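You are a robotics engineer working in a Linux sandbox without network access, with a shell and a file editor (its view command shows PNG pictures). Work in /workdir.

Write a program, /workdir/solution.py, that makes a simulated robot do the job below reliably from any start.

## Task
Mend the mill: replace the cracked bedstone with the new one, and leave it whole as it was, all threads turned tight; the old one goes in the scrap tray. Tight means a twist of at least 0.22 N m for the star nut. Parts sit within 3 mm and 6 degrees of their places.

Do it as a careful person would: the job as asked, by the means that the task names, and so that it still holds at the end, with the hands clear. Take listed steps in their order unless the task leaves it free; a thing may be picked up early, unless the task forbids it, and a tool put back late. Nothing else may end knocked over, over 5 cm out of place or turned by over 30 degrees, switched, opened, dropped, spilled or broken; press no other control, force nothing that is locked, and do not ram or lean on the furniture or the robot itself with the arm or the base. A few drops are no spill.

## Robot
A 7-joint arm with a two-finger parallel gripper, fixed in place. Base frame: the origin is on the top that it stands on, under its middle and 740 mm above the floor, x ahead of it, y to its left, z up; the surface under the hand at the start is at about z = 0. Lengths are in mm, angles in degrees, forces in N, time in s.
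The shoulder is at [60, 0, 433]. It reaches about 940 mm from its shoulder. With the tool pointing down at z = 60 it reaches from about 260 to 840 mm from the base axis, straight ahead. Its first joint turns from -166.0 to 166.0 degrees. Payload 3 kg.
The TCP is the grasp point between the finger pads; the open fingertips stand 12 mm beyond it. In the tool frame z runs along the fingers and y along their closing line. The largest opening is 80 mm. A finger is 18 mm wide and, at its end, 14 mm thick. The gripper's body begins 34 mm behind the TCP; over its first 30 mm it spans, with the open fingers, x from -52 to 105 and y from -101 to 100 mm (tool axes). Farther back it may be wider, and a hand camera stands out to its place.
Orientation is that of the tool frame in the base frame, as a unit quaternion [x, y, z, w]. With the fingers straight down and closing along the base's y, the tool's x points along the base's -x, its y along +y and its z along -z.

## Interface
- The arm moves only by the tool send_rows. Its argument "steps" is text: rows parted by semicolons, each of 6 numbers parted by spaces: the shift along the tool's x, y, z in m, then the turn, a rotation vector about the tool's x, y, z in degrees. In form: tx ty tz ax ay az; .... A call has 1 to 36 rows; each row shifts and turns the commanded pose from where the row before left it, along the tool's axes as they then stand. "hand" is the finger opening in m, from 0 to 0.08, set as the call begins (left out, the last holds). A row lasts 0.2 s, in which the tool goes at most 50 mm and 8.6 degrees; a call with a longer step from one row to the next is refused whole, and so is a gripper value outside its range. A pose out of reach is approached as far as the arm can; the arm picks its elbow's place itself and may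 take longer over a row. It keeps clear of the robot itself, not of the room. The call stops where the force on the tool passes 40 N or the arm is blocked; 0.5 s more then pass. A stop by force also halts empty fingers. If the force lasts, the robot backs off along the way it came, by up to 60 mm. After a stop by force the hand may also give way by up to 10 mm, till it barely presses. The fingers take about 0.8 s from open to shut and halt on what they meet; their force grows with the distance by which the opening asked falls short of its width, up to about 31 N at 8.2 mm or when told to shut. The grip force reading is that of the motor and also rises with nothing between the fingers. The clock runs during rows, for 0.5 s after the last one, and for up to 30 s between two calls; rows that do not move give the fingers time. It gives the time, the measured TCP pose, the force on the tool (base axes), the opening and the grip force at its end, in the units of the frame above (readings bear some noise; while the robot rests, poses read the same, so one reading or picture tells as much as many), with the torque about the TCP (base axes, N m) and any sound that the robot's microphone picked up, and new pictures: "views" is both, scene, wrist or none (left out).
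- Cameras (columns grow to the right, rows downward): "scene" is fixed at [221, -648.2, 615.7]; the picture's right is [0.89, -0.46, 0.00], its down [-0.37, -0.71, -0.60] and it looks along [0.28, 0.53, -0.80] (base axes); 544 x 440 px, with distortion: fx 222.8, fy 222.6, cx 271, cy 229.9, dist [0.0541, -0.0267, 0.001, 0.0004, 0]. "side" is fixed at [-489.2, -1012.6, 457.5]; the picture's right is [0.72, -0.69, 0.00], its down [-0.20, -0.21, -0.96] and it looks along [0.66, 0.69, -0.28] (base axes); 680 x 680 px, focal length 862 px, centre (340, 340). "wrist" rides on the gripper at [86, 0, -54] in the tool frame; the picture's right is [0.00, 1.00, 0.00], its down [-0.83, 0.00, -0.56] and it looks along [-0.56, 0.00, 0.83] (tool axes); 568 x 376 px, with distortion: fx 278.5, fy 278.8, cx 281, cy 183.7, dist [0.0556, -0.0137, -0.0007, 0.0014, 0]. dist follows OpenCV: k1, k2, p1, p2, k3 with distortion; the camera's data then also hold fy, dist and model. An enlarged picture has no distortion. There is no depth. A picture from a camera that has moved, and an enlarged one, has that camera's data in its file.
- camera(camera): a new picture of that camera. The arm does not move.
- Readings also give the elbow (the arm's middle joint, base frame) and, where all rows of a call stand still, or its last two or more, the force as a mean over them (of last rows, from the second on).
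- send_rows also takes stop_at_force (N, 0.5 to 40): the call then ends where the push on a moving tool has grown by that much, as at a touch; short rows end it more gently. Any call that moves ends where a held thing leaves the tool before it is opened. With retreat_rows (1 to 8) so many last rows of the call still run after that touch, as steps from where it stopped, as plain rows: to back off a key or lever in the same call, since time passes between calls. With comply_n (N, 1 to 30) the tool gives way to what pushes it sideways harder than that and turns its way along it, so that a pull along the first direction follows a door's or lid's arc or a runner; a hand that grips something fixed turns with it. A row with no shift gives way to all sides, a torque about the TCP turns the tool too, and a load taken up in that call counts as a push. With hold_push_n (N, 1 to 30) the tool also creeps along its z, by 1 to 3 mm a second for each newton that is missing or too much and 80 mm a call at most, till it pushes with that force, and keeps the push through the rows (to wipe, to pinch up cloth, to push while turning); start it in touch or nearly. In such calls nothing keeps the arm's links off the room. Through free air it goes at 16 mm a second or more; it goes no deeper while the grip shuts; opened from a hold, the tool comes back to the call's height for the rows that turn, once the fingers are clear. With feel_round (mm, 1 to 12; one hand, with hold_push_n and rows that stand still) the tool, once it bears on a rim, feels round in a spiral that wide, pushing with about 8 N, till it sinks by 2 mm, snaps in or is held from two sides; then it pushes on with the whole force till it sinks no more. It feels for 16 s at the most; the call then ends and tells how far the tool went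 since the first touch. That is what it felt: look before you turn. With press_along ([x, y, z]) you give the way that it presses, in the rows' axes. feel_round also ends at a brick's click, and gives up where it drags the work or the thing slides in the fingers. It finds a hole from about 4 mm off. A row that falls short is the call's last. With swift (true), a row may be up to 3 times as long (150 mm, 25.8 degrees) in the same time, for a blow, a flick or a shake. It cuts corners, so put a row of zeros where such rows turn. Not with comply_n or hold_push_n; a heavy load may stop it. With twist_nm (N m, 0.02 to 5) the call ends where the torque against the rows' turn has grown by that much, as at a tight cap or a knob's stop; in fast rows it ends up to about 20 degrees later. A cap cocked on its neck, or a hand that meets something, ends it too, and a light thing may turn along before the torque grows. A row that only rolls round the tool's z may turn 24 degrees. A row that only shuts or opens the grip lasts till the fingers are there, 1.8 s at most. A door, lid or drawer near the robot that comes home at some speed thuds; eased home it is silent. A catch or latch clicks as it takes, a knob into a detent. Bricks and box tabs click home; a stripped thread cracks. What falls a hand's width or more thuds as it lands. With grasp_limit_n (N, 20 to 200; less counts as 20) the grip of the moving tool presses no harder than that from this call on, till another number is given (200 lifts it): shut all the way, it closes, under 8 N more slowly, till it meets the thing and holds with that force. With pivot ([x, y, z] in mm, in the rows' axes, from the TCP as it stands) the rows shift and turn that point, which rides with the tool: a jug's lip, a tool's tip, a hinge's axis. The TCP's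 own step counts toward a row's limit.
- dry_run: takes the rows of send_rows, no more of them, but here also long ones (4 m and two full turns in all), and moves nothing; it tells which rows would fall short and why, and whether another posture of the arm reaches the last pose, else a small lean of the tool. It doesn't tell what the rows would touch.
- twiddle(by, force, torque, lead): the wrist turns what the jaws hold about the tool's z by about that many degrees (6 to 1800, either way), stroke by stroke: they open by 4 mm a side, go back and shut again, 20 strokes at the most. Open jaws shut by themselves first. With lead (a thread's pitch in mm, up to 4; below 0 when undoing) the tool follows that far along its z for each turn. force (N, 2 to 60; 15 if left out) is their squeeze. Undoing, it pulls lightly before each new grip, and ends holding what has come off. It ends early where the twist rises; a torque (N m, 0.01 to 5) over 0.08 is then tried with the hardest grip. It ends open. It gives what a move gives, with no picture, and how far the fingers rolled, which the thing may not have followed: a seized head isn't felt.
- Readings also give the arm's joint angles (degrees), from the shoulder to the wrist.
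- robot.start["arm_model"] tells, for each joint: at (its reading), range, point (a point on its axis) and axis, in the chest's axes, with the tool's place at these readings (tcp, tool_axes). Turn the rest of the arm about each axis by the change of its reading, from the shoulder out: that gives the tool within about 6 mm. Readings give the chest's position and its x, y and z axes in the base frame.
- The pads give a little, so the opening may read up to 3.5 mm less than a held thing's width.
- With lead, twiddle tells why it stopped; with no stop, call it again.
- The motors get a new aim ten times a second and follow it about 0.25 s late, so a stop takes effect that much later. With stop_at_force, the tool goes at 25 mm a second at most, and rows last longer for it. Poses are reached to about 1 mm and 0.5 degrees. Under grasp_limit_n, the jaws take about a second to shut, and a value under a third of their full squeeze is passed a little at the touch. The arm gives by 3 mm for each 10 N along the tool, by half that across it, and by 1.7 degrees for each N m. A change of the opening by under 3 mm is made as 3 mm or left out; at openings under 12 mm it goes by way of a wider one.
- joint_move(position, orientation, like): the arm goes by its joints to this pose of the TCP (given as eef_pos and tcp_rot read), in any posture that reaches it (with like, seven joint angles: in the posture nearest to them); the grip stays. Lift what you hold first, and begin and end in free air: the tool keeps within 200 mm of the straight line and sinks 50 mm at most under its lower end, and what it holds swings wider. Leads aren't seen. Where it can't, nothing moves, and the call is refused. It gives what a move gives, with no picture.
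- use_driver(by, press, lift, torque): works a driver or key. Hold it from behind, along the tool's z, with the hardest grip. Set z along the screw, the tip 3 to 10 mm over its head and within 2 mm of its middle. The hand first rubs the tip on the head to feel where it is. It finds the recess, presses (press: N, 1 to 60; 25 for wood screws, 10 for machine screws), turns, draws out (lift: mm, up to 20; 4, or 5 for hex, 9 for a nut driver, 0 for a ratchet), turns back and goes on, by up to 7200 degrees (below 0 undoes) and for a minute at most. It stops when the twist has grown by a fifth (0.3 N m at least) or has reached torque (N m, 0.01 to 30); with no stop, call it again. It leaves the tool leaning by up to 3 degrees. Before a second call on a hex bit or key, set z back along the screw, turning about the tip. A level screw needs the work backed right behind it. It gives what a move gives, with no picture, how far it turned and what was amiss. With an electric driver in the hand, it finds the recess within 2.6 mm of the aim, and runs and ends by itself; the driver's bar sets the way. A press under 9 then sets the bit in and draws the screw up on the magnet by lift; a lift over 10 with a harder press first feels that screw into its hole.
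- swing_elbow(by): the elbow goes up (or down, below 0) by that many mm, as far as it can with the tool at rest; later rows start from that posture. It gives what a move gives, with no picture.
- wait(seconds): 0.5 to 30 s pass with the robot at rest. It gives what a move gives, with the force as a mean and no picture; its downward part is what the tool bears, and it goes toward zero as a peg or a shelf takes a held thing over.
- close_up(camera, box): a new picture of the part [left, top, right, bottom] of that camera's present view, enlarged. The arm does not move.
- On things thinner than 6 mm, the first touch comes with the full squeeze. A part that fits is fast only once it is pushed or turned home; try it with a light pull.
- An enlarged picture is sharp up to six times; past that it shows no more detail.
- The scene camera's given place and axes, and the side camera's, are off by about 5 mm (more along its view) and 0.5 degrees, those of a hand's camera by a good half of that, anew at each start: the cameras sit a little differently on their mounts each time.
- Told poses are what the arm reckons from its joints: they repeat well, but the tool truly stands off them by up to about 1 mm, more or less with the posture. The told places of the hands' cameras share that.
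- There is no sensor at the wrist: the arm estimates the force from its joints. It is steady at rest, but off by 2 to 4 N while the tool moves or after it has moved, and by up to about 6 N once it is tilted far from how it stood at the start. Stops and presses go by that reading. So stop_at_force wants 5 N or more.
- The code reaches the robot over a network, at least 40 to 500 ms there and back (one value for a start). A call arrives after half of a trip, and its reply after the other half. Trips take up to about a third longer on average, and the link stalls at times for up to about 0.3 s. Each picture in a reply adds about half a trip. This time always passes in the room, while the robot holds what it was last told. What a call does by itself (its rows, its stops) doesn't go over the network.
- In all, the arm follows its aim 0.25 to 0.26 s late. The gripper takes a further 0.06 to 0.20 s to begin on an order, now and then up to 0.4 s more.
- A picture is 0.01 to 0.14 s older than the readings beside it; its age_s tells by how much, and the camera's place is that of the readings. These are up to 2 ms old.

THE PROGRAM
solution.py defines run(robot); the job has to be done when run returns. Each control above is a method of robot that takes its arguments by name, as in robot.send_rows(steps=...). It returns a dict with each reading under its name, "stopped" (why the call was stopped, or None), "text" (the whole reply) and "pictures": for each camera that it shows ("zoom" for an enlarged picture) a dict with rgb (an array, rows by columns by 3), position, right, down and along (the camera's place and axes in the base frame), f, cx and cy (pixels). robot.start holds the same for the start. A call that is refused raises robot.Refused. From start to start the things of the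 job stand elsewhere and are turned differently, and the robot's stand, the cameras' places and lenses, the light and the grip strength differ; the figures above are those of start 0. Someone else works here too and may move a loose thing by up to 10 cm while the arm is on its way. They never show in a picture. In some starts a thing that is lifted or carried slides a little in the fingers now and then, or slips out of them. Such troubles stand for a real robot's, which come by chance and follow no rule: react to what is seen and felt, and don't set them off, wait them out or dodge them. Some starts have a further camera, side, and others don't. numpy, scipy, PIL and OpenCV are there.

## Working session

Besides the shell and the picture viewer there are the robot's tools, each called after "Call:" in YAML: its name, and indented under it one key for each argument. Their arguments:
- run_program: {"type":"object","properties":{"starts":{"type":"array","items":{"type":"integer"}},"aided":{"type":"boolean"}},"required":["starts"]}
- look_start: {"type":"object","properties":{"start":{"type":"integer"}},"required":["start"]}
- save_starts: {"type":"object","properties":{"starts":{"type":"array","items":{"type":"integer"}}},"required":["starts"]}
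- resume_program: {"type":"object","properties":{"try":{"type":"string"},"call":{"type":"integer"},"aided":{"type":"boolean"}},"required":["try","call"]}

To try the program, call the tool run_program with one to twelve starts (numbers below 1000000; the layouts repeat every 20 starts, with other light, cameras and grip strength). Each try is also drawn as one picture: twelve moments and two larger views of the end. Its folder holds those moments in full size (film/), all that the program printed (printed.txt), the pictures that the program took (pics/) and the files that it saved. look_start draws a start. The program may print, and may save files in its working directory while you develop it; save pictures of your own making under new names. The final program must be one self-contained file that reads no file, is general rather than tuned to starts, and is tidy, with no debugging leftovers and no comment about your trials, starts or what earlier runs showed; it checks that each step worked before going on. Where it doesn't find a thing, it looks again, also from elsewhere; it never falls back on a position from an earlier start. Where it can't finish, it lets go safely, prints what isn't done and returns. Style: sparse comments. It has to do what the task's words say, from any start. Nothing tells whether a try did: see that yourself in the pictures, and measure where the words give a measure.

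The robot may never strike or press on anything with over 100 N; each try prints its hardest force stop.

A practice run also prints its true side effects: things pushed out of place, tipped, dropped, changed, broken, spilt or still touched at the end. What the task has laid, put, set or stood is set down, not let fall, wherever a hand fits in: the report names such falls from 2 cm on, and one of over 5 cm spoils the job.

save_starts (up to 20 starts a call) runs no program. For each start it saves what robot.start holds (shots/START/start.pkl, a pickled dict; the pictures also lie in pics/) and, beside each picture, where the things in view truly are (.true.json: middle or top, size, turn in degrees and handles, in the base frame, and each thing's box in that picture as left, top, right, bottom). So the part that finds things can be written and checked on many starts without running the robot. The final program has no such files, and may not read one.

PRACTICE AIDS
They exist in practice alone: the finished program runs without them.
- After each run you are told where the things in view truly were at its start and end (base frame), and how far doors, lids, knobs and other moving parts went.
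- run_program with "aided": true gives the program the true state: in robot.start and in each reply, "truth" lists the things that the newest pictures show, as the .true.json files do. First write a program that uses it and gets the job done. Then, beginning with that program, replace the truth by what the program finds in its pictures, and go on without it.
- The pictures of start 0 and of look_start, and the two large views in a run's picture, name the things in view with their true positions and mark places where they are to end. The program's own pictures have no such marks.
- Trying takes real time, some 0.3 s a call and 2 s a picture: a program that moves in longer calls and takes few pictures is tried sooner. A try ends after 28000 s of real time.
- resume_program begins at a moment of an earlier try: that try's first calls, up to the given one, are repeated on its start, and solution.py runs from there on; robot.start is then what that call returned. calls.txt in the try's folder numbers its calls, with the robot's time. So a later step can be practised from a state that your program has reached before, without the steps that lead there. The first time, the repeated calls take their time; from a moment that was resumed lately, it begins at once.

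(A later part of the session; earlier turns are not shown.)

```bash
cd /workdir && sed -n 1,420p src/d_job.py
```

```text
@dataclass(frozen=True, eq=False)
class Thing:
    """`seat` and `rest` are the heights of its grip point, the origin of its shape, on the mill and on the table."""
    name: str
    shape: Shape
    symmetry: float   # the least turn that looks the same; 0 if it is round
    discs: tuple      # what it takes up on the table: (offset along its yaw, radius, height)
    seat: float = 0.0
    rest: float = 0.0
    width: float = 0.0
    lean: float = 0.0
    rest_tilt: float = 0.0

    @property
    def depth(self):
        return self.shape.origin[2]

    @property
    def opening(self):
        return min(self.width + 24, 80)


NUT = Thing('star nut', SHAPES['nut'], 60, ((0, 20, 20),), 178.5, 15, 35.7)
COLLAR = Thing('collar', SHAPES['collar'], 0, ((0, 15, 8),), 161.5, 14.5, 29.3)
CRANK = Thing('crank', SHAPES['crank'], 360, ((-25, 18, 30), (0, 20, 65), (35, 16, 50), (75, 18, 40)), 148, 54.3, 22.4, rest_tilt=35)
HOPPER = Thing('hopper', SHAPES['hopper'], 0, ((0, 40, 84),), 136, 86, 53.6)
# The spindle is too long for an upright hand to reach the stones.
RUNNER = Thing('runner stone', SHAPES['runner'], 180, ((0, 28, 18),), 92.5, 20, 55.5, lean=45)
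OLD_STONE = Thing('cracked bedstone', SHAPES['old'], 90, ((0, 28, 18),), 74.5, 20, 55.5, lean=45)
NEW_STONE = replace(OLD_STONE, name='new bedstone', shape=SHAPES['stone'])
TRAY = Thing('scrap tray', SHAPES['tray'], 90, ((0, 82, 27),))
STACK = (NUT, COLLAR, CRANK, HOPPER, RUNNER)

ROBOT = [(0, 0, 230, 110), (*FIRST_AXIS, 110, 280)]
SPINDLE_TOP = 168.0
NUT_HOME = 169.5
PITCH = 1.5
STROKE = 240
SNUG = 0.33
TIGHT = 0.45
TRAY_FLOOR = 4.0
HOVER = 225.0
OVERVIEW = 420.0
SURE = 0.5


@dataclass
class Hold:
    part: Thing
    offset: np.ndarray   # the part's origin in the tool frame
    lean: float          # the hand's lean with the part upright
    twist: float         # the part's yaw less the hand's

    def hand(self, origin, yaw, tilt=0.0):
        lean = self.lean + tilt
        return np.array([*(origin[:3] - attitude(yaw, lean).apply(self.offset)), yaw, lean])

    def pose(self, arm):
        return np.array([*(arm.position + arm.rotation.apply(self.offset)), arm.aim[3], arm.aim[4] - self.lean, self.twist])


def hand_points(opening):
    points = [(x, s * (opening / 2 + out), z) for x in (-9, 9) for s in (-1, 1) for out, z in ((0, 12), (14, 12), (28, -20))]
    points += [(s * x, y, z) for s in (-1, 1) for x, z in ((20, -34), (26, -70), (30, -100)) for y in np.linspace(-101, 101, 9)]
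    points += [(x, y, z) for y in (-16, 16) for x, z in ((-52, -42), (-52, -80), (75, -61), (97, -47), (110, -67))]
    points += [(*(r * heading(a)), z) for r, z in ((50, -110), (60, -140)) for a in range(0, 360, 30)]
    return np.array(points, float)


def wrist_centres(pose):
    """The centres of balls that fill the wrist and the end of the forearm, for some swings of the elbow."""
    tool, centres = attitude(*pose[3:]).apply(UP), []
    for swing in (-22, 0, 22):
        root, along, left = forearm(pose, swing)
        hinge = unit(np.cross(along, tool) + 0.2 * left)
        wrist = root + 88 * unit(np.cross(hinge, tool))
        centres += [root, root - 45 * tool, wrist, wrist + 42 * hinge, wrist + 84 * hinge, wrist + 70 * hinge - 90 * along]
    return np.array(centres)


def room(pose, opening, discs):
    """The least distance of the hand and the wrist from upright discs (x, y, radius, height)."""
    discs = discs[np.argsort(np.linalg.norm(discs[:, :2] - pose[:2], axis=1) - discs[:, 2])[:400]]

    def distance(points):
        beside = np.linalg.norm(points[:, None, :2] - discs[:, :2], axis=2) - discs[:, 2]
        above = points[:, 2:] - discs[:, 3]
        return np.where((beside > 0) & (above > 0), np.hypot(beside, above), np.maximum(beside, above)).min()

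    return min(distance(attitude(*pose[3:]).apply(hand_points(opening)) + pose[:3]), distance(wrist_centres(pose)) - 53)


def footprint(thing, place):
    return [(*(place[:2] + along * heading(place[3])), r, h) for along, r, h in thing.discs]


class Job:
    def __init__(self, robot):
        self.robot = robot
        self.arm = Arm(robot)
        self.mount = np.zeros(6)
        self.mill = None
        self.clutter = []
        self.places = {}
        self.hold = None
        self.first_sight = None
        self.nut_home = None
        self.chosen = None
        self.shunned = []

    # The room. The mill's frame has x along the crank and y toward the leaflet behind the mill.
    def at(self, x, y, z):
        return placed(self.mill, [x, y, z])

    def mounted(self, place):
        return np.linalg.norm(place[:2] - self.mill[:2]) < 6

    def obstacles(self, but=(), mill=True):
        discs = ROBOT + self.clutter
        if mill:
            own = [(0, 0, 20, 172), (0, 0, 42, 136)] + [(x, y, 45, 50) for x in (-30, 30) for y in (-30, 30)]
            own += [(45, 0, 16, 147), (74, 0, 14, 179)] if self.mounted(self.places[CRANK]) else []
            discs += [(*self.at(x, y, 0)[:2], r, h) for x, y, r, h in own]
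        for thing, place in self.places.items():
            if thing not in but and not self.mounted(place):
                discs += footprint(thing, place)
        return np.array(discs, float)

    def map_clutter(self, overviews):
        """Takes all else that is not seen to be bare table for an obstacle, the taller the farther it reaches."""
        xs, ys = np.arange(-400, 521, 20), np.arange(-460, 401, 20)
        points = placed(self.mill, lattice(xs, ys, [0]))
        free = np.any([view.sample(view.clear * (1 - view.foreign), view.project(points)) > 0.5 for view in overviews], 0)
        for x, y, r, _ in self.obstacles()[len(ROBOT):]:
            free |= np.hypot(points[:, 0] - x, points[:, 1] - y) < r + 25
        depth = 20 * cv2.distanceTransform(np.uint8(~free).reshape(len(xs), -1), cv2.DIST_L2, 5).ravel()
        self.clutter = [(x, y, 14, min(2.5 * d + 20, 280)) for (x, y, _), d in zip(points, depth) if d > 0]

    # Moving.
    def route(self, pose):
        arm = self.arm
        z = max(HOVER, SPINDLE_TOP + 27 + self.hold.part.depth) if self.hold else HOVER
        first, last = (within_reach(at_height(p, max(z, p[2]))) for p in (arm.aim, np.asarray(pose, float)))
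        middle = (first + last) / 2
        middle[:2] = FIRST_AXIS + (radius(first) + radius(last)) / 2 * heading((azimuth(first) + azimuth(last)) / 2)
        return [at_height(arm.aim, max(arm.aim[2], z - 100)), first, middle, last]

    def travel(self, pose, **options):
        self.go(*self.route(pose), **options)
        self.arm.lift_elbow()
        if np.abs(self.arm.aim - pose).max() > 0.01:
            self.go(pose, **options)

    def go(self, *poses, **options):
        arrived = self.arm.go(*poses, **options)
        self.check_grip()
        if not arrived:
            raise Trouble('something is in the way of the arm')

    def check_grip(self):
        if self.hold and self.arm.gap < self.hold.part.width - 6:
            raise Slipped(f'the {self.hold.part.name} slips out of the fingers')

    def reachable(self, poses):
        for pose in poses:
            failed = any(np.abs(pose - other).max() < 25 for other in self.shunned)
            if not failed and self.arm.reaches(*self.route(pose), raised(pose, 90), pose):
                self.chosen = pose.copy()
                return pose
        raise Trouble('no safe pose is within reach')

    # Seeing.
    def look(self):
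        arm = self.arm
        arm.move(views='wrist')
        self.check_grip()
        return View(arm.reply['pictures']['wrist'], arm.position, arm.rotation, arm.gap, self.mount)

    def look_down_on(self, place, height, turn=0.0):
        """A view from above a place; None if that is out of reach."""
        pose = within_reach(np.array([*place[:2], height, easy_yaw(place, azimuth(place) + turn), 20]))
        if not self.arm.reaches(*self.route(pose), pose):
            return None
        self.travel(pose)
        return self.look()

    def sweep(self):
        yield self.look()
        start = azimuth(self.arm.position)
        self.go(at_height(self.arm.aim, max(self.arm.aim[2], OVERVIEW)), hand=0.08)
        for lean in (10, -10):
            for angle in sorted(range(-90, 91, 30), key=lambda angle: abs(angle - start)):
                pose = np.array([*(FIRST_AXIS + 305 * heading(angle)), OVERVIEW + 30, angle, lean])
                if self.arm.reaches(*self.route(pose)):
                    self.travel(pose)
                    yield self.look()

    def find_mill(self):
        shape = SHAPES['mill']
        for view in self.sweep():
            ahead = np.array([*(view.told[:2] + 230 * heading(self.arm.aim[3])), 0, 0, 0, 0])
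            pose, support = search(view, shape, ahead, 450, 90)
            if support < SURE:
                continue
            self.go(at_height(self.arm.aim, max(self.arm.aim[2], OVERVIEW)), hand=0.08)
            view = self.look_down_on(pose, OVERVIEW)
            if view is None:
                continue
            self.mill, support = fit(view, shape, pose, lattice(span(12, 2), span(12, 2), [0]), [[0, 0, 0]], [3, 3, 0, 2, 0, 0])
            crank, _ = fit(view, CRANK.shape, raised(self.mill, CRANK.seat), lattice(span(4, 1), span(4, 1), [0]),
                           lattice(range(0, 360, 90), [0], [0]), [1, 1, 0, 2, 0, 0])
            if support > SURE:
                self.mill[3] = wrap(self.mill[3] + 90 * round((crank[3] - self.mill[3]) / 90))
                return view
        raise Trouble('the mill is nowhere to be seen')

    def survey(self):
        overviews = [self.find_mill()]
        for x, y in ((200, -60), (150, -220), (-50, -220)):
            view = self.look_down_on(self.at(x, y, 0), OVERVIEW)
            overviews += [view] if view else []
        views = overviews[:1] * 2 + overviews[-1:]
        for turn in (-90, 0, 90):
            self.travel([*self.at(0, 0, 250), easy_yaw(self.mill, self.mill[3] + 30, 90) + turn, 0])
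            views.append(self.look())
        self.mill, self.mount[:] = refine(views, SHAPES['mill'], self.mill, [4, 4, 0, 2, 0, 0], [2, 2, 2, 0.25, 0.25, 0.25], (7, 5, 3, 2, 2))
        if min(view.support(SHAPES['mill'], self.mill)[0] for view in views[-3:]) < SURE:
            raise Trouble('the views of the mill do not agree')
        for part in (*STACK, OLD_STONE):
            self.places[part] = raised(self.mill, NUT_HOME if part is NUT else part.seat)
        for thing in (TRAY, NEW_STONE):
            self.places[thing] = np.array([*self.at(130, -60, thing.rest), 0, 0, 0])
            place, support = max((self.search(thing, view, 360) for view in overviews), key=lambda found: found[1])
            if support > SURE:
                self.places[thing] = place
            else:
                self.find(thing)
        self.map_clutter(overviews)
        return True

    def search(self, thing, view, reach):
        guess = np.array([*self.places[thing][:2], thing.rest, self.places[thing][3], thing.rest_tilt, 0])
        taken = self.obstacles(but=(thing, TRAY) if thing is OLD_STONE else (thing,))
        found, support = search(view, thing.shape, guess, reach, thing.symmetry, taken)
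        found[3] = guess[3] + wrap(found[3] - guess[3], thing.symmetry or 360)
        return found, support

    def find(self, thing):
        """Looks for a thing on the table, first where it was and then all round the mill."""
        near = [(self.places[thing], 260, turn, 140) for turn in (0, 90)]
        far = [(self.at(x, y, 0), 340, 45, 400) for x, y in ((150, -150), (-100, -150), (250, 30), (-100, 30), (0, -330), (300, -250))]
        for place, height, turn, reach in near + far:
            view = self.look_down_on(place, height, turn)
            if view:
                found, support = self.search(thing, view, reach)
                if support > SURE:
                    self.places[thing] = found
                    return
        raise Trouble(f'the {thing.name} is nowhere to be seen')

    def confirm(self, thing, view):
        """Whether a thing is about where it was; if so, its place is brought up to date."""
        place = self.places[thing]
        turns = lattice(span(min(thing.symmetry / 2, 16), 4), [0], [0])
        found, support = fit(view, thing.shape, place, lattice(span(9, 1.5), span(9, 1.5), [0]), turns,
                             [3, 3, 0, 3 * bool(thing.symmetry), 0, 0])
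        if support > SURE:
            self.places[thing] = found
        return support > SURE

    def see_on_spindle(self, part):
        """The part's pose on the spindle, seen from above; None if it is not there."""
        lowest = NUT_HOME if part is NUT else part.seat
        heights = np.arange(-3, SPINDLE_TOP + part.depth - lowest, 1.5)
        yaws = span(part.symmetry / 2, 3)
        guess = np.array([*self.at(0, 0, lowest), self.places[part][3], 0, 0])
        for turn in (0, -40):
            yaw = easy_yaw(self.mill, self.mill[3] - (90 if part.lean else 0) + turn)
            self.travel([*self.at(0, 0, HOVER), yaw, 0])
            found, support = fit(self.look(), part.shape, guess, lattice([0], [0], heights), lattice(yaws, [0], [0]),
                                 [0.3, 0.3, 3, 3 * bool(part.symmetry), 0, 0])
            if support > 0.42 and found[2] > lowest - 7:
                return np.array([*self.mill[:2], *found[2:]])
        return None

    def locate(self, part):
        if self.mounted(self.places[part]):
            found = self.see_on_spindle(part)
            if found is not None:
                seated = abs(found[2] - part.seat) < (4 if part is NUT else 5)
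                self.places[part] = at_height(found, part.seat) if seated else found
                return
        self.find(part)

    def see_in_hand(self, slide):
        """How the held part lies in the fingers, as [x, z, lean, twist]; None if the picture does not tell."""
        arm, hold = self.arm, self.hold
        part, view = hold.part, self.look()
        shifts = arm.rotation.apply(lattice(span(min(slide, 9), 1.5), [0], np.arange(-min(slide, 6), slide + 1, 1.5)))
        turns = lattice([0], [0] if part.lean else span(12, 4), span(12, 4) if part.symmetry > 60 else [0])
        pose, support = fit(view, part.shape, hold.pose(arm), shifts, turns, [2, 2, 2, 0, 3, 3 * bool(part.symmetry)], 0.01)
        x, _, z = arm.rotation.inv().apply(pose[:3] - arm.position)
        return np.array([x, z, arm.aim[4] - pose[4], pose[5]]) if support > 0.45 else None

    def update_hold(self):
        """Takes over any slide since the grasp; comparing two sights cancels the camera's errors."""
        sight = self.see_in_hand(15)
        if sight is not None:
            hold, seen = self.first_sight
            x, z, lean, twist = sight - seen
            slid = np.hypot(x, z) > 1.5 or abs(lean) > (4 if hold.part.lean else 1.5)
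            self.hold = Hold(hold.part, hold.offset + np.array([x, 0, z]) * slid, hold.lean + lean * slid,
                             sight[3] if hold.part.symmetry > 60 else hold.twist)

    # Handling.
    def grips(self, part):
        """The hand poses round a part that leave room, the best first."""
        place = self.places[part]
        mounted = self.mounted(place)
        discs = self.obstacles(but=(part,), mill=not mounted)
        usual = self.mill[3] - (90 if part.lean else 0)
        yaws = place[3] + np.arange(0, 360, part.symmetry) if part in (NUT, CRANK) else usual + np.arange(0, 360, 15)
        options = []
        for lean in [part.lean] if mounted or part in (HOPPER, CRANK) else [part.lean, 0 if part.lean else 12]:
            for yaw in yaws:
                pose = np.array([*place[:3], easy_yaw(place, yaw), lean + place[4]])
                on_mill = wrap(yaw + self.mill[3] - place[3] - usual, part.symmetry if 0 < part.symmetry < 180 else 360)
                space = room(pose, part.opening, discs)
                cost = abs(on_mill) / 15 + abs(wrap(yaw - usual)) / 45 - min(space, 12)
                if space > -6:
                    options.append((-min(space, 3), awkward(pose), lean != part.lean, cost, pose))
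        return [option[4] for option in sorted(options, key=lambda option: option[:4])]

    def approach(self, part):
        """Brings the open fingers round a part. False if it is not where it was."""
        arm, before = self.arm, self.places[part]
        pose = self.reachable(self.grips(part))
        if self.mounted(before):
            self.travel(at_height(pose, HOVER), hand=part.opening / 1000)
            self.go(raised(pose, 30), within=1.5)
        else:
            self.travel(raised(pose, 90), hand=part.opening / 1000, within=1.5)
            if not arm.move(raised(pose, 35), stop_at_force=8) or not self.confirm(part, self.look()):
                return False
            moved = self.places[part] - before
            pose += [*moved[:3], moved[3] if part in (NUT, CRANK) else 0, 0]
            self.go(raised(pose, 30))
        return arm.lower(pose) < 3.5

    def grasp(self, part):
        arm, place = self.arm, self.places[part]
        offset = arm.rotation.inv().apply(place[:3] - arm.position) * [1, 0, 1]
        self.hold = Hold(part, offset, arm.aim[4] - place[4], 0.0 if part is NUT else place[3] - arm.aim[3])
        arm.jaws(0)
        self.check_grip()
        expected = np.array([*offset[::2], self.hold.lean, self.hold.twist])
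        sight = None if self.mounted(place) else self.see_in_hand(3)
        trusted = sight is not None and np.all(np.abs(sight - expected)[:3] < 4)
        self.first_sight = self.hold, sight if trusted else expected

    def lift_off(self):
        arm = self.arm
        clear = SPINDLE_TOP + 22 + self.hold.part.depth if self.mounted(arm.position) else arm.aim[2] + 60
        if arm.aim[2] < clear - 12:
            arm.move(raised(arm.aim, 12), stop_at_force=20)
            self.check_grip()
            self.go(at_height(arm.aim, clear), step=15)

    def pick(self, part):
        if self.hold:
            return
        if self.mounted(self.places[part]):
            self.locate(part)
        for _ in range(4):
            if self.approach(part):
                self.grasp(part)
                self.lift_off()
                return
            self.go(raised(self.arm.aim, 60))
            self.locate(part)
        raise Trouble(f'the fingers do not get round the {part.name}')

    def release(self):
        part, pose = self.hold.part, self.hold.pose(self.arm)
        self.places[part] = np.array([*pose[:3], pose[3] + pose[5], 0, 0])
        self.hold = None
        self.arm.jaws(part.opening)
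        return part

    def set_down(self, pose, floor=0.0):
        """Lowers the held part till it touches and lets go. False, still holding it, if it meets something too early."""
        arm = self.arm
        self.travel(raised(pose, 90))
        planned = self.hold.pose(arm)
        self.update_hold()
        pose = self.hold.hand(planned - [0, 0, 90, 0, 0, 0], pose[3], planned[4])
        self.go(raised(pose, 85))
        left = arm.lower(pose, beyond=12, force=6)
        self.check_grip()
        if left > 8:
            self.go(raised(pose, 90))
            return False
        part = self.release()
        self.places[part][[2, 4]] = part.rest + floor, part.rest_tilt
        self.go(raised(arm.aim, 40), step=20)
        self.go(raised(arm.aim, 60))
        if not self.confirm(part, self.look()):
            self.find(part)
        return True

    def parking_spots(self):
        """Hand poses that set the held part on free table, the roomy ones near the mill first."""
        hold, part = self.hold, self.hold.part
        spared = [(*self.places[thing][:2], r, 20) for thing, r in ((TRAY, 110), (NEW_STONE, 85)) if thing is not part]
        discs = np.r_[self.obstacles(but=(part,)), spared]
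        needed_later = self.grips(NEW_STONE)[:1] if part is not NEW_STONE and not self.mounted(self.places[NEW_STONE]) else []
        spots = lattice(range(-160, 391, 30), range(-340, 51, 30), (-135, -90, -45, 0, 45, 180))
        spots = spots[np.argsort(np.hypot(spots[:, 0], spots[:, 1]) / 60 + np.abs(spots[:, 2] + 45) / 90)]
```

```bash
cd /workdir && sed -n 421,1000p src/d_job.py; cat src/z_log.py
```

```text
        for needed in (20, 6):
            for origin, turn in zip(placed(self.mill, spots * [1, 1, 0]) + part.rest * UP, spots[:, 2]):
                yaw = easy_yaw(origin, self.mill[3] + turn)
                own = np.array(footprint(part, np.r_[origin, yaw + hold.twist]))
                space = (np.linalg.norm(own[:, None, :2] - discs[:, :2], axis=2) - own[:, 2:3] - discs[:, 2]).min()
                if 340 < radius(origin) < 700 and space > needed + 10:
                    poses = hold.hand(origin, yaw, part.rest_tilt), np.array([*origin, yaw, part.lean + part.rest_tilt])
                    if (all(not awkward(pose) and room(pose, part.opening, discs) > needed for pose in poses)
                            and all(room(pose, 80, own) > needed for pose in needed_later)):
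                        yield poses[0]

    def park(self):
        blocked = []
        for _ in range(3):
            pose = self.reachable(p for p in self.parking_spots() if all(np.linalg.norm(p[:2] - b) > 90 for b in blocked))
            if self.set_down(pose):
                return
            blocked.append(pose[:2])
        raise Trouble(f'there is no room for the {self.hold.part.name}')

    def in_tray(self):
        tray = self.places[TRAY]
        return np.abs(turned(tray).inv().apply(self.places[OLD_STONE][:3] - tray[:3])[:2]).max() < 34

    def put_in_tray(self):
        tray, discs = self.places[TRAY], self.obstacles(but=(TRAY,))
        # Tilting the stone keeps the leaning hand above the tray's walls.
        tilt = -12 if self.hold.lean > 30 else 0
        origin = raised(tray, OLD_STONE.rest + TRAY_FLOOR - tilt / 2)
        poses = [self.hold.hand(origin, easy_yaw(tray, tray[3] + turn), tilt) for turn in range(0, 360, 15)]
        poses.sort(key=lambda pose: abs(wrap(pose[3] - tray[3] - 45, 90)) / 5 - min(room(pose, 80, discs), 25) + 12 * awkward(pose))
        if not self.set_down(self.reachable(poses), TRAY_FLOOR):
            self.park()
        if not self.confirm(TRAY, self.look()):
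            self.find(TRAY)

    def thread_on(self, pose):
        """Slides the held part down the spindle, feeling for the way where it sticks. True once it is seated."""
        arm, part = self.arm, self.hold.part
        for attempt in range(5):
            left = arm.lower(np.array([*arm.aim[:2], pose[2], *arm.aim[3:]]), beyond=10, force=10)
            self.check_grip()
            if left < 2.8:
                return True
            if attempt % 2 and left < 14 and part.symmetry > 60:
                arm.press(*(arm.aim + [0, 0, 0, turn, 0] for turn in (5, -5, 0)))
            elif attempt < 4:
                arm.press(feel_round=4)
            self.check_grip()
        return False

    def put_on(self):
        part, yaw = self.hold.part, self.mill[3]
        usual = self.mill[3] - (90 if part.lean else 0)
        seat, rise = self.at(0, 0, part.seat), SPINDLE_TOP + part.depth - part.seat
        turns = np.arange(0, 360, part.symmetry or 45)
        turns = sorted(turns, key=lambda turn: abs(wrap(yaw + turn - self.hold.twist - usual)) + 60 * (turn != 0 and not 0 < part.symmetry < 180))
        poses = [self.hold.hand(seat, easy_yaw(seat, yaw + turn - self.hold.twist)) for turn in turns]
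        discs = self.obstacles(but=(part,), mill=False)
        pose = self.reachable(sorted(poses, key=lambda pose: (room(pose, part.opening, discs) < 0, awkward(pose))))
        yaw = pose[3] + self.hold.twist
        self.travel(raised(pose, rise + 25))
        for _ in range(3):
            self.update_hold()
            pose = self.hold.hand(seat, yaw - self.hold.twist)
            self.go(raised(pose, rise + 8), within=1.2)
            if self.thread_on(pose):
                self.release()
                self.places[part][:3] = seat
                return
            self.lift_off()
        raise Trouble(f'the {part.name} does not go onto the spindle')

    def after_slip(self):
        part, pose = self.hold.part, self.hold.pose(self.arm)
        self.release()
        self.places[part][2] = part.seat if self.mounted(pose) else part.rest
        self.go(at_height(self.arm.aim, max(self.arm.aim[2], HOVER if self.mounted(pose) else 130)), step=20)
        self.locate(part)

    def persist(self, step, *arguments):
        """Repeats a step, recovering from slips and poses out of reach, until it tells that it has worked."""
        for _ in range(6):
            try:
                if step(*arguments):
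                    return
            except Slipped:
                self.after_slip()
            except OutOfReach:
                self.shunned += [] if self.chosen is None else [self.chosen]
        raise Trouble('a step fails again and again')

    # The nut is turned in strokes: open, roll back, shut, roll.
    def stroke(self, yaw, height, way, **options):
        arm = self.arm
        arm.jaws(50)
        self.go([*self.at(0, 0, height), arm.aim[3], 0], [*self.at(0, 0, height), yaw, 0])
        arm.jaws(0)
        if abs(arm.gap - NUT.width) > 6:
            raise Trouble('the fingers miss the star nut')
        return arm.move([*self.at(0, 0, height + way * PITCH * STROKE / 360), yaw + way * STROKE, 0], **options)

    def reach_nut(self, turn):
        """Brings the open fingers round the seated nut, square to its lobes. Gives the nut's height."""
        nut = self.see_on_spindle(NUT)
        if nut is None:
            raise Trouble('the star nut is not on the spindle')
        yaw = easy_yaw(self.mill, nut[3], 60) + turn
        self.travel([*self.at(0, 0, 200), yaw, 0], hand=0.06, within=1.2)
        if self.arm.lower([*self.at(0, 0, NUT_HOME), yaw, 0]) > 3.5:
            raise Trouble('the fingers do not get round the star nut')
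        return nut[2]

    def unscrew(self):
        arm = self.arm
        self.nut_home = self.reach_nut(-STROKE / 2)
        yaw = arm.aim[3]
        for count in range(18):
            height = min(NUT_HOME + count * PITCH * STROKE / 360, NUT.seat)
            self.stroke(yaw, height, 1)
            if height >= NUT.seat:
                self.places[NUT] = np.array([*arm.position, arm.aim[3], 0, 0])
                self.grasp(NUT)
                free = arm.move(raised(arm.aim, 10), step=2.5, stop_at_force=8)
                self.check_grip()
                if free:
                    self.lift_off()
                    return
                self.hold = None
        raise Trouble('the star nut does not come off')

    def screw_on(self):
        arm = self.arm
        yaw = easy_yaw(self.mill, arm.aim[3], 60) + STROKE / 2
        for count in range(7):
            if not self.stroke(yaw, NUT.seat - count * PITCH * STROKE / 360, -1, twist_nm=0.6):
                break
        for _ in range(4):
            if 'torque asked for' in arm.twiddle(by=720, force=20, lead=PITCH, torque=SNUG):
                break
        arm.jaws(50)
        self.go([*arm.aim[:3], easy_yaw(self.mill, self.mill[3]), 0])
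        return True

    def twist_at(self, yaw):
        self.arm.move([*self.arm.aim[:3], yaw, 0], pause=2)
        return self.arm.reply['wrist_torque'][2]

    def tighten(self):
        """Turns the nut by single degrees until the mean twist is well over that of the free wrist."""
        arm = self.arm
        if abs(self.reach_nut(8) - self.nut_home) > 1.5:
            raise Trouble('the star nut does not go home')
        yaw = arm.aim[3] - 8
        twists = [np.mean([self.twist_at(yaw + turn) for turn in (4, 2, 1, 0)])] * 6
        arm.jaws(0)
        while np.mean(twists[-6:]) - twists[0] < TIGHT and len(twists) < 50:
            twists.append(self.twist_at(arm.aim[3] - 1))
        arm.jaws(50)
        self.go(at_height(arm.aim, HOVER))
        return np.mean(twists[-6:]) - twists[0] >= TIGHT

    # The steps of the job; each tells whether it has worked.
    def take_off(self, part):
        if self.mounted(self.places[part]):
            if part is NUT and not self.hold and self.places[NUT][2] < NUT.seat - 4:
                self.unscrew()
            else:
                self.pick(part)
            self.park()
        return not self.mounted(self.places[part])

    def scrap(self):
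        if not self.in_tray():
            self.pick(OLD_STONE)
            self.put_in_tray()
        return self.in_tray()

    def refit(self, part):
        self.pick(part)
        if self.hold.lean < part.lean - 20:
            self.park()
            return False
        self.put_on()
        self.go(at_height(self.arm.aim, HOVER), step=25)
        self.locate(part)
        place = self.places[part]
        askew = wrap(place[3] - self.mill[3], part.symmetry) if part.symmetry > 60 else 0
        return self.mounted(place) and place[2] == part.seat and abs(askew) < 3.5

    def steps(self):
        return [('looking the mill over', self.survey),
                *((f'taking off the {part.name}', self.take_off, part) for part in STACK),
                ('scrapping the cracked bedstone', self.scrap),
                *((f'fitting the {part.name}', self.refit, part) for part in (NEW_STONE, *STACK[::-1])),
                ('screwing the star nut down', self.screw_on),
                ('tightening the star nut', self.tighten)]

    def let_go(self):
        arm = self.arm
        with suppress(Trouble, self.robot.Refused):
            if self.hold:
                self.lift_off()
                self.park()
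        with suppress(Trouble, self.robot.Refused):
            if self.hold and arm.gap > 10:
                arm.lower(at_height(arm.aim, 15))
            self.hold = None
            arm.jaws(arm.gap + 20)
            arm.move(at_height(arm.aim, max(arm.aim[2], HOVER + 50)), stop_at_force=20)


def run(robot):
    job = Job(robot)
    steps = job.steps()
    for index, (_, *step) in enumerate(steps):
        try:
            job.persist(*step)
        except (Trouble, robot.Refused) as trouble:
            job.let_go()
            print(f'Stopped: {trouble}. Not done: {", ".join(name for name, *_ in steps[index:])}.')
            return
    job.arm.move(raised(job.arm.aim, 80))
    print('The mill is mended.')


import pickle, builtins, traceback, sys
TRACE = open('trace.txt', 'w', buffering=1)
ITEMS = []; DEPTH = [0]; TRUTH = {}
def say(*a): builtins.print('  ' * DEPTH[0] + ' '.join(map(str, a)), file=TRACE)
def short(v):
    if isinstance(v, Thing): return v.name
    if isinstance(v, Hold): return f'Hold({short(v.offset)},{v.lean:.1f},{v.twist:.1f})'
    if isinstance(v, Shape): return [k for k, s in SHAPES.items() if s is v][0]
    if isinstance(v, np.ndarray): return str(np.round(v, 1).tolist()).replace(' ', '') if v.size < 8 else '..'
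    if isinstance(v, (tuple, list)): return '(' + ','.join(short(x) for x in v[:7]) + ')'
    if isinstance(v, (float, np.floating)): return f'{v:.2f}'
    return str(v)[:30] if isinstance(v, (str, int, bool, np.bool_, type(None))) else '.'
def traced(cls, name):
    f = getattr(cls, name)
    def g(self, *a, **k):
        say('>', name, *map(short, a)); DEPTH[0] += 1
        try: r = f(self, *a, **k)
        except Exception as e: DEPTH[0] -= 1; say('<!', name, repr(e)); raise
        DEPTH[0] -= 1
        extra = short(self.hold) if name in ('grasp', 'update_hold') else short(self.places.get(a[0])) if name in ('confirm', 'find', 'locate') else short(self.mill) + short(self.mount) if name in ('survey', 'find_mill') else ''
        say('<', name, short(r), extra)
        return r
    setattr(cls, name, g)
for n in 'find_mill survey find confirm see_on_spindle locate see_in_hand update_hold reachable approach grasp lift_off pick set_down park scrap put_in_tray thread_on put_on after_slip unscrew screw_on tighten twist_at take_off refit let_go'.split():
    traced(Job, n)
_move, _twiddle, _look, _fit, _search, _elbow, _run = Arm.move, Arm.twiddle, Job.look, fit, search, Arm.lift_elbow, run
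def swing(arm):
    root, _, left = forearm(arm.aim)
    return round(float(np.degrees(np.arccos(min(1, abs(unit(np.cross(unit(root - SHOULDER), arm.reply['elbow'] - SHOULDER)) @ left))))))
def note(arm, what):
    r = arm.reply; snd = [l for l in r['text'].split('\n') if 'heard' in l]
    say(f"{r['clock']:.0f}s {what}", short(arm.aim), 'e', short(arm.position - arm.aim[:3]), 'F', short(np.array(r['wrist_force'])), 'Tz', r['wrist_torque'][2], 'gap', r['finger_gap'], 'sw', swing(arm), (r['stopped'] or '')[:60], *snd)
def move(self, *p, **k):
    r = _move(self, *p, **k); note(self, ','.join(k) or 'move'); return r
def twiddle(self, **k):
    r = _twiddle(self, **k); note(self, 'twiddle ' + str(self.reply.get('fingers rolled'))); return r
def look(self):
    try: return _look(self)
    finally:
        r = self.arm.reply
        if 'wrist' in r.get('pictures', {}):
            p = dict(r['pictures']['wrist']); p['rgb'] = cv2.imencode('.png', np.asarray(p['rgb']))[1]
            TRUTH.clear(); TRUTH.update({t['name']: t for t in r.get('truth') or []})
            ITEMS.append(dict(tag=sys._getframe(1).f_code.co_name, cam='wrist', pic=p, eef=r['eef_pos'], rot=r['tcp_rot'], gap=r['finger_gap'], clock=r['clock'], truth=r.get('truth'), mount=self.mount.copy(), fits=[]))
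            say('PIC', len(ITEMS) - 1)
TN = dict(nut=('star nut', 3), collar=('brass collar', 9), crank=('mill crank', 0), hopper=('mill hopper', 44), runner=('runner stone', 11), stone=('new bedstone', 11), old=('cracked bedstone', 11), tray=('scrap tray', 0), mill=('mill hopper', 0))
def tell(what, shape, r):
    k = short(shape); t = TRUTH.get(TN[k][0]); err = ''
    if t:
        c = placed(r[0], [37, 0, -16] if k == 'crank' else [0, 0, -TN[k][1]])
        err = f"ERR {short(c - np.array(t.get('centre') or t['top']))} yaw {wrap(r[0][3] + r[0][5] - t['yaw'], 60 if k == 'nut' else 90):.1f} true tilt {t.get('tilt')}"
    say(what, k, short(r[0]), f'support {r[1]:.2f}', err)
    ITEMS and ITEMS[-1]['fits'].append((k, r[0].copy(), r[1]))
QUIET = [0]
def fit(view, shape, *a):
    r = _fit(view, shape, *a)
    QUIET[0] or tell('FIT', shape, r); return r
def search(view, shape, *a):
    QUIET[0] = 1; r = _search(view, shape, *a); QUIET[0] = 0
    tell('SEARCH', shape, r); return r
Arm.move, Arm.twiddle, Job.look = move, twiddle, look
def run(robot):
    try: _run(robot)
    except Exception: traceback.print_exc(file=TRACE); raise
    finally: pickle.dump(ITEMS, open('log.pkl', 'wb'))
```

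View /workdir/start0/pics/000_scene.png

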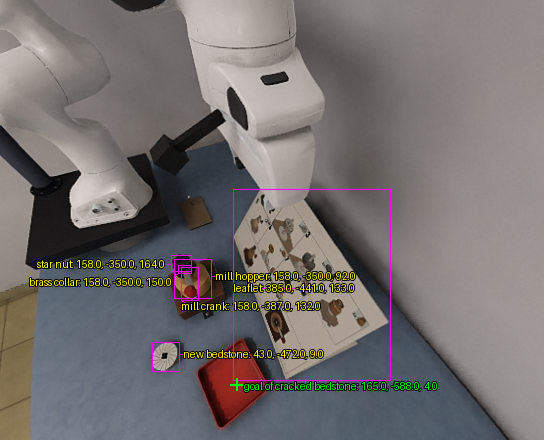

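```bash
cd /workdir && ls runs | tail -40; cat my/t20.py my/ds.py my/vt.py my/ev.sh my/tr.sh my/lay.py; nproc; free -g
```

```text
013_start12
014_start12
015_start0
015_start11
015_start13
015_start14
015_start17
015_start3
015_start5
015_start8
016_start14
017_start12
017_start3
018_start3
019_start100
019_start101
019_start102
019_start104
019_start105
019_start106
019_start107
019_start109
019_start110
019_start114
019_start115
019_start116
020_start116
021_start104
022_start115
022_start123
022_start124
022_start128
022_start131
022_start132
022_start133
022_start134
022_start136
022_start137
022_start138
022_start139
import sys,json,glob,time; sys.path.insert(0,'/workdir'); sys.path.insert(0,'/workdir/my')
from solution import *
import solution as S, re, subprocess
rows=subprocess.run('python /workdir/my/lay.py',shell=True,capture_output=True,text=True).stdout.strip().split('\n')
print(np.round(wrist_centres(np.array([554,-470,16,-45,0.]))[[2,4,8,10,14,16]]))
for r in rows:
    n=[float(x) for x in re.findall(r'-?\d+\.?\d*',r)]
    j=Job.__new__(Job); j.clutter=[]; j.mill=np.array([n[1],n[2],0,n[3],0,0]); j.places={p:raised(j.mill,p.seat) for p in (*STACK,OLD_STONE)}
    j.places[NEW_STONE]=np.r_[j.at(n[6],n[7],20),j.mill[3]+20,0,0]; j.places[TRAY]=np.r_[j.at(n[8],n[9],0),j.mill[3],0,0]
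    j.clutter=[(*j.at(x,y,0)[:2],14,270) for x in range(-200,200,20) for y in (220,240,260)]
    out=[]; t=time.time()
    for p in STACK:
        g=j.grips(p)[0]
        j.hold=Hold(p,np.zeros(3),p.lean,j.places[p][3]-g[3] if p is not NUT else 0)
        s=next(j.parking_spots()); j.places[p]=np.r_[s[:3],s[3]+j.hold.twist,p.rest_tilt,0]
        l=turned(j.mill).inv().apply(s[:3]-j.mill[:3]); out.append(f"{'!' if awkward(g) else ''}{l[0]:.0f},{l[1]:.0f}/{wrap(s[3]-j.mill[3]):.0f}")
    g=j.grips(NEW_STONE)[0]; o=j.grips(OLD_STONE)[0]
    print(int(n[0]),*out,'stone',round(wrap(g[3]-j.mill[3])),g[4],awkward(g),'old',round(wrap(o[3]-j.mill[3])),f'{time.time()-t:.1f}s')
import pickle,glob,cv2,numpy as np
def load(run):
    L=pickle.load(open(f'/workdir/runs/{run}/log.pkl','rb'))
    for e in L:
        e['run']=run
        if e['pic']['rgb'].ndim<3: e['pic']['rgb']=cv2.imdecode(e['pic']['rgb'],1)
        e['T']={t['name']:t for t in (e.get('truth') or [])}
    return L
RUNS=['013_start12']+[f'015_start{s}' for s in (0,3,5,8,11,13,14,17)]
def sheet(ims,n,out='/workdir/my/t.png',scale=1,labels=None):
    P=[]
    for k,i in enumerate(ims):
        i=cv2.resize(np.ascontiguousarray(i[...,::-1]),None,fx=scale,fy=scale,interpolation=cv2.INTER_AREA if scale<1 else cv2.INTER_CUBIC)
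        if labels: cv2.putText(i,str(labels[k]),(3,12),0,.42,(0,255,255),1)
        P.append(i)
    h=max(p.shape[0] for p in P); w=max(p.shape[1] for p in P)
    P=[cv2.copyMakeBorder(p,0,h-p.shape[0],0,w-p.shape[1],0) for p in P]
    while len(P)%n: P.append(P[0]*0)
    cv2.imwrite(out,np.vstack([np.hstack(P[k:k+n]) for k in range(0,len(P),n)]))
import sys,os; sys.path.insert(0,'/workdir/my'); import ds,numpy as np,cv2,pickle
G={}
exec(compile(''.join(open(f'/workdir/src/{f}').read() for f in ('a_arm.py','b_shapes.py','c_view.py')),'v','exec'),G:=globals())
NAME=dict(nut='star nut',collar='brass collar',crank='mill crank',hopper='mill hopper',runner='runner stone',stone='new bedstone',old='cracked bedstone')
UPC=dict(nut=3,collar=9,hopper=44,runner=11,stone=11,old=11)
def view(e,mount=np.zeros(6)): return View(e['pic'],np.array(e['eef']),Rotation.from_quat(e['rot']),e['gap'],mount)
def true_pose(e,k):
    t=e['T'].get(NAME[k])
    if t is None: return None
    if k=='crank':
        return np.r_[np.array(t['centre'])+tipped(t['yaw'],t['tilt']).apply([-37,0,16]),t['yaw'],t['tilt'],0]
    return np.r_[np.array(t['centre'])+UPC[k]*UP,t['yaw'],0,0]
def mill_pose(L):
    t=L[0]['T']['mill hopper']; return np.array([*t['centre'][:2],0,t['yaw'],0,0.])
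def draw(v,shape,pose,k=3,half=None):
    _,pix,_,_=v.outline(shape,pose)
    im=np.clip(v.smooth*1.5,0,255).astype(np.uint8)
    c=(pix.min(0)+pix.max(0))/2; h=half or (pix.max(0)-pix.min(0)).max()/2+8; k=150/h
    A=np.array([[k,0,150-k*c[0]],[0,k,150-k*c[1]]]); im=cv2.warpAffine(im,A,(300,300),flags=cv2.INTER_CUBIC)
    for p,ok in zip(pix,v.sample(v.clear,pix)): cv2.circle(im,tuple(np.round((A@[*p,1])*8).astype(int)),6,(0,255,0) if ok>.5 else (255,0,255),-1,cv2.LINE_AA,3)
    return im
#!/bin/sh
# events worth reading in the traces of a run
for f in "$@"; do echo "== $f"; grep -v "^ *PIC" $f/trace.txt | awk '/> (take_off|refit|scrap|tighten|screw_on)/{st=$0; sub(/^ *> /,"",st)} /<!.*(pick|park|put_on|unscrew|tighten|survey|scrap)/&&!/<! (take_off|refit)/||/heard/||/feel_round/||/hold_push/||/passe/||/blocked/||/< [a-z_]* False/||/> find /||/see_on_spindle None/||/see_in_hand None/{l=$0; sub(/^ */,"",l); print st": "substr(l,1,170)}'; done
#!/bin/sh
# compact view of a trace
grep -v "s move \|s hand \|s views\|PIC\|^ *> \|< lift_off\|< reachable\|< see_in_hand\|< approach True\|< pick None\|< park None\|< confirm True\|< see_on_spindle \[\|< set_down True\|< locate\|< grasp\|< take_off True\|< refit True\|< put_on None\|< thread_on True" "$1" | sed 's/^ *//; s/stopped in row [0-9]*: the force on the tool changed by as m.*/TOUCH/; s/ Tz .* gap/ gap/; s/ sw [0-9]*//' | grep -v "stop_at_force.* gap [0-9.]* *$" | cut -c1-170
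import json,pickle,numpy as np
def layout(s):
    T={}
    for c in ('scene','side','wrist'):
        d=json.load(open(f'/workdir/shots/{s}/pics/000_{c}.true.json'))
        for t in (d if isinstance(d,list) else d['things']): T[t['name']]=t
    return T
if __name__=='__main__':
  for s in range(20):
    T=layout(s)
    h=T.get('mill hopper') or T['star nut']
    M=np.array(h['centre'][:2]); y=h['yaw']
    c,sn=np.cos(np.radians(y)),np.sin(np.radians(y)); R=np.array([[c,sn],[-sn,c]])
    f=lambda p:(R@(np.array(p[:2])-M)).round().astype(int)
    g=lambda n,k='centre': f(T[n][k]) if n in T else None
    st=pickle.load(open(f'shots/{s}/start.pkl','rb'))
    print(s,'M',M,y,'ax',f([60,0]),'stone',g('new bedstone'),'tray',g('scrap tray','top'),'leaf',g('leaflet'),T['leaflet']['yaw']-y if 'leaflet' in T else None,'hand',f(st['eef_pos']),round(st['eef_pos'][2]))
2
               total        used        free      shared  buff/cache   available
Mem:               3           0           3           0           0           3
Swap:              0           0           0
```

```bash
cd /workdir && python my/lay.py; for s in 133 139; do echo == $s; grep "< confirm\|< survey\|<! " runs/022_start$s/trace.txt | cut -c1-150; done
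```

```text
0 M [ 158. -350.] -90.0 ax [-350  -98] stone [ 122 -115] tray [238   7] leaf [ 91 227] -5.0 hand [ 76 158] 406
1 M [500. 158.] 0.0 ax [-440 -158] stone [ 168 -106] tray [310 -20] leaf [-66 280] 8.0 hand [27 14] 365
2 M [550. 108.] 0.0 ax [-490 -108] stone [  97 -100] tray [238 -27] leaf None None hand [-224 -362] 458
3 M [400. 258.] 0.0 ax [-340 -258] stone [100  81] tray [310 -20] leaf None None hand [-221  260] 410
4 M [450.  58.] 0.0 ax [-390  -58] stone [ 150 -142] tray [310 -20] leaf None None hand [ -65 -394] 359
5 M [ 465. -313.] -45.0 ax [-508  -65] stone [ 192 -147] tray [310 -20] leaf None None hand [-121 -375] 397
6 M [550. 158.] 0.0 ax [-490 -158] stone [ 131 -153] tray [310 -20] leaf [ 20 251] 2.0 hand [-175  250] 357
7 M [450.  58.] 0.0 ax [-390  -58] stone [129  57] tray [310 -20] leaf [-92 270] -2.0 hand [0 0] 400
8 M [500. 158.] 0.0 ax [-440 -158] stone [ 236 -117] tray [210  27] leaf None None hand [-24 -64] 424
9 M [450. 108.] 0.0 ax [-390 -108] stone [ 185 -122] tray [218  19] leaf [-87 259] 11.0 hand [-38 149] 445
10 M [500. 158.] 0.0 ax [-440 -158] stone [170 -65] tray [310 -20] leaf None None hand [-83 -11] 450
11 M [350. 208.] 0.0 ax [-290 -208] stone [148  48] tray [310 -20] leaf None None hand [  55 -165] 456
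12 M [500.  58.] 0.0 ax [-440  -58] stone [  63 -161] tray [310 -20] leaf [ 27 281] 0.0 hand [-62 151] 383
13 M [171. 324.] 45.0 ax [-308 -151] stone [ 143 -182] tray [202   1] leaf [117 288] -8.0 hand [ 74 120] 443
14 M [350. 108.] 0.0 ax [-290 -108] stone [241  29] tray [ 235 -126] leaf None None hand [ 61 -56] 457
15 M [450. 158.] 0.0 ax [-390 -158] stone [   0 -143] tray [310 -20] leaf None None hand [  79 -102] 429
16 M [ 501. -277.] -45.0 ax [-508 -116] stone [  33 -146] tray [310 -21] leaf [  4 245] -3.0 hand [-205   30] 410
17 M [430. -65.] -45.0 ax [-308 -216] stone [178  25] tray [310 -21] leaf None None hand [ 145 -159] 448
18 M [ 430. -207.] -45.0 ax [-408 -115] stone [129 -45] tray [310 -20] leaf None None hand [ -99 -359] 391
19 M [450. 158.] 0.0 ax [-390 -158] stone [134 -45] tray [310 -20] leaf None None hand [-165  122] 433
== 133
< survey True [171.6,323.1,0.0,44.7,0.0,0.0][-0.9,0.1,-3.7,0.6,0.1,0.1]
      < confirm True [383.2,138.1,15.0,-0.2,0.0,0.0]
      < confirm True [471.8,434.9,14.5,-0.3,0.0,0.0]
      < confirm True [472.5,562.8,54.3,0.1,35.0,0.0]
      < confirm True [553.0,391.2,86.0,-0.3,0.0,0.0]
    <! reachable Trouble('no safe pose is within reach')
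  <! park Trouble('no safe pose is within reach')
<! take_off Trouble('no safe pose is within reach')
    <! reachable Trouble('no safe pose is within reach')
  <! park Trouble('no safe pose is within reach')
== 139
< survey True [450.4,158.7,0.0,0.1,0.0,0.0][-0.4,-0.5,-1.3,0.5,0.1,0.2]
      < confirm True [443.5,-32.9,15.0,-43.5,0.0,0.0]
      < confirm True [532.7,-29.5,14.5,-44.9,0.0,0.0]
      < confirm True [624.2,-58.5,54.3,-44.8,35.0,0.0]
      < confirm True [469.7,-120.7,86.0,-44.9,0.0,0.0]
    <! reachable Trouble('no safe pose is within reach')
  <! park Trouble('no safe pose is within reach')
<! take_off Trouble('no safe pose is within reach')
    <! reachable Trouble('no safe pose is within reach')
  <! park Trouble('no safe pose is within reach')
```

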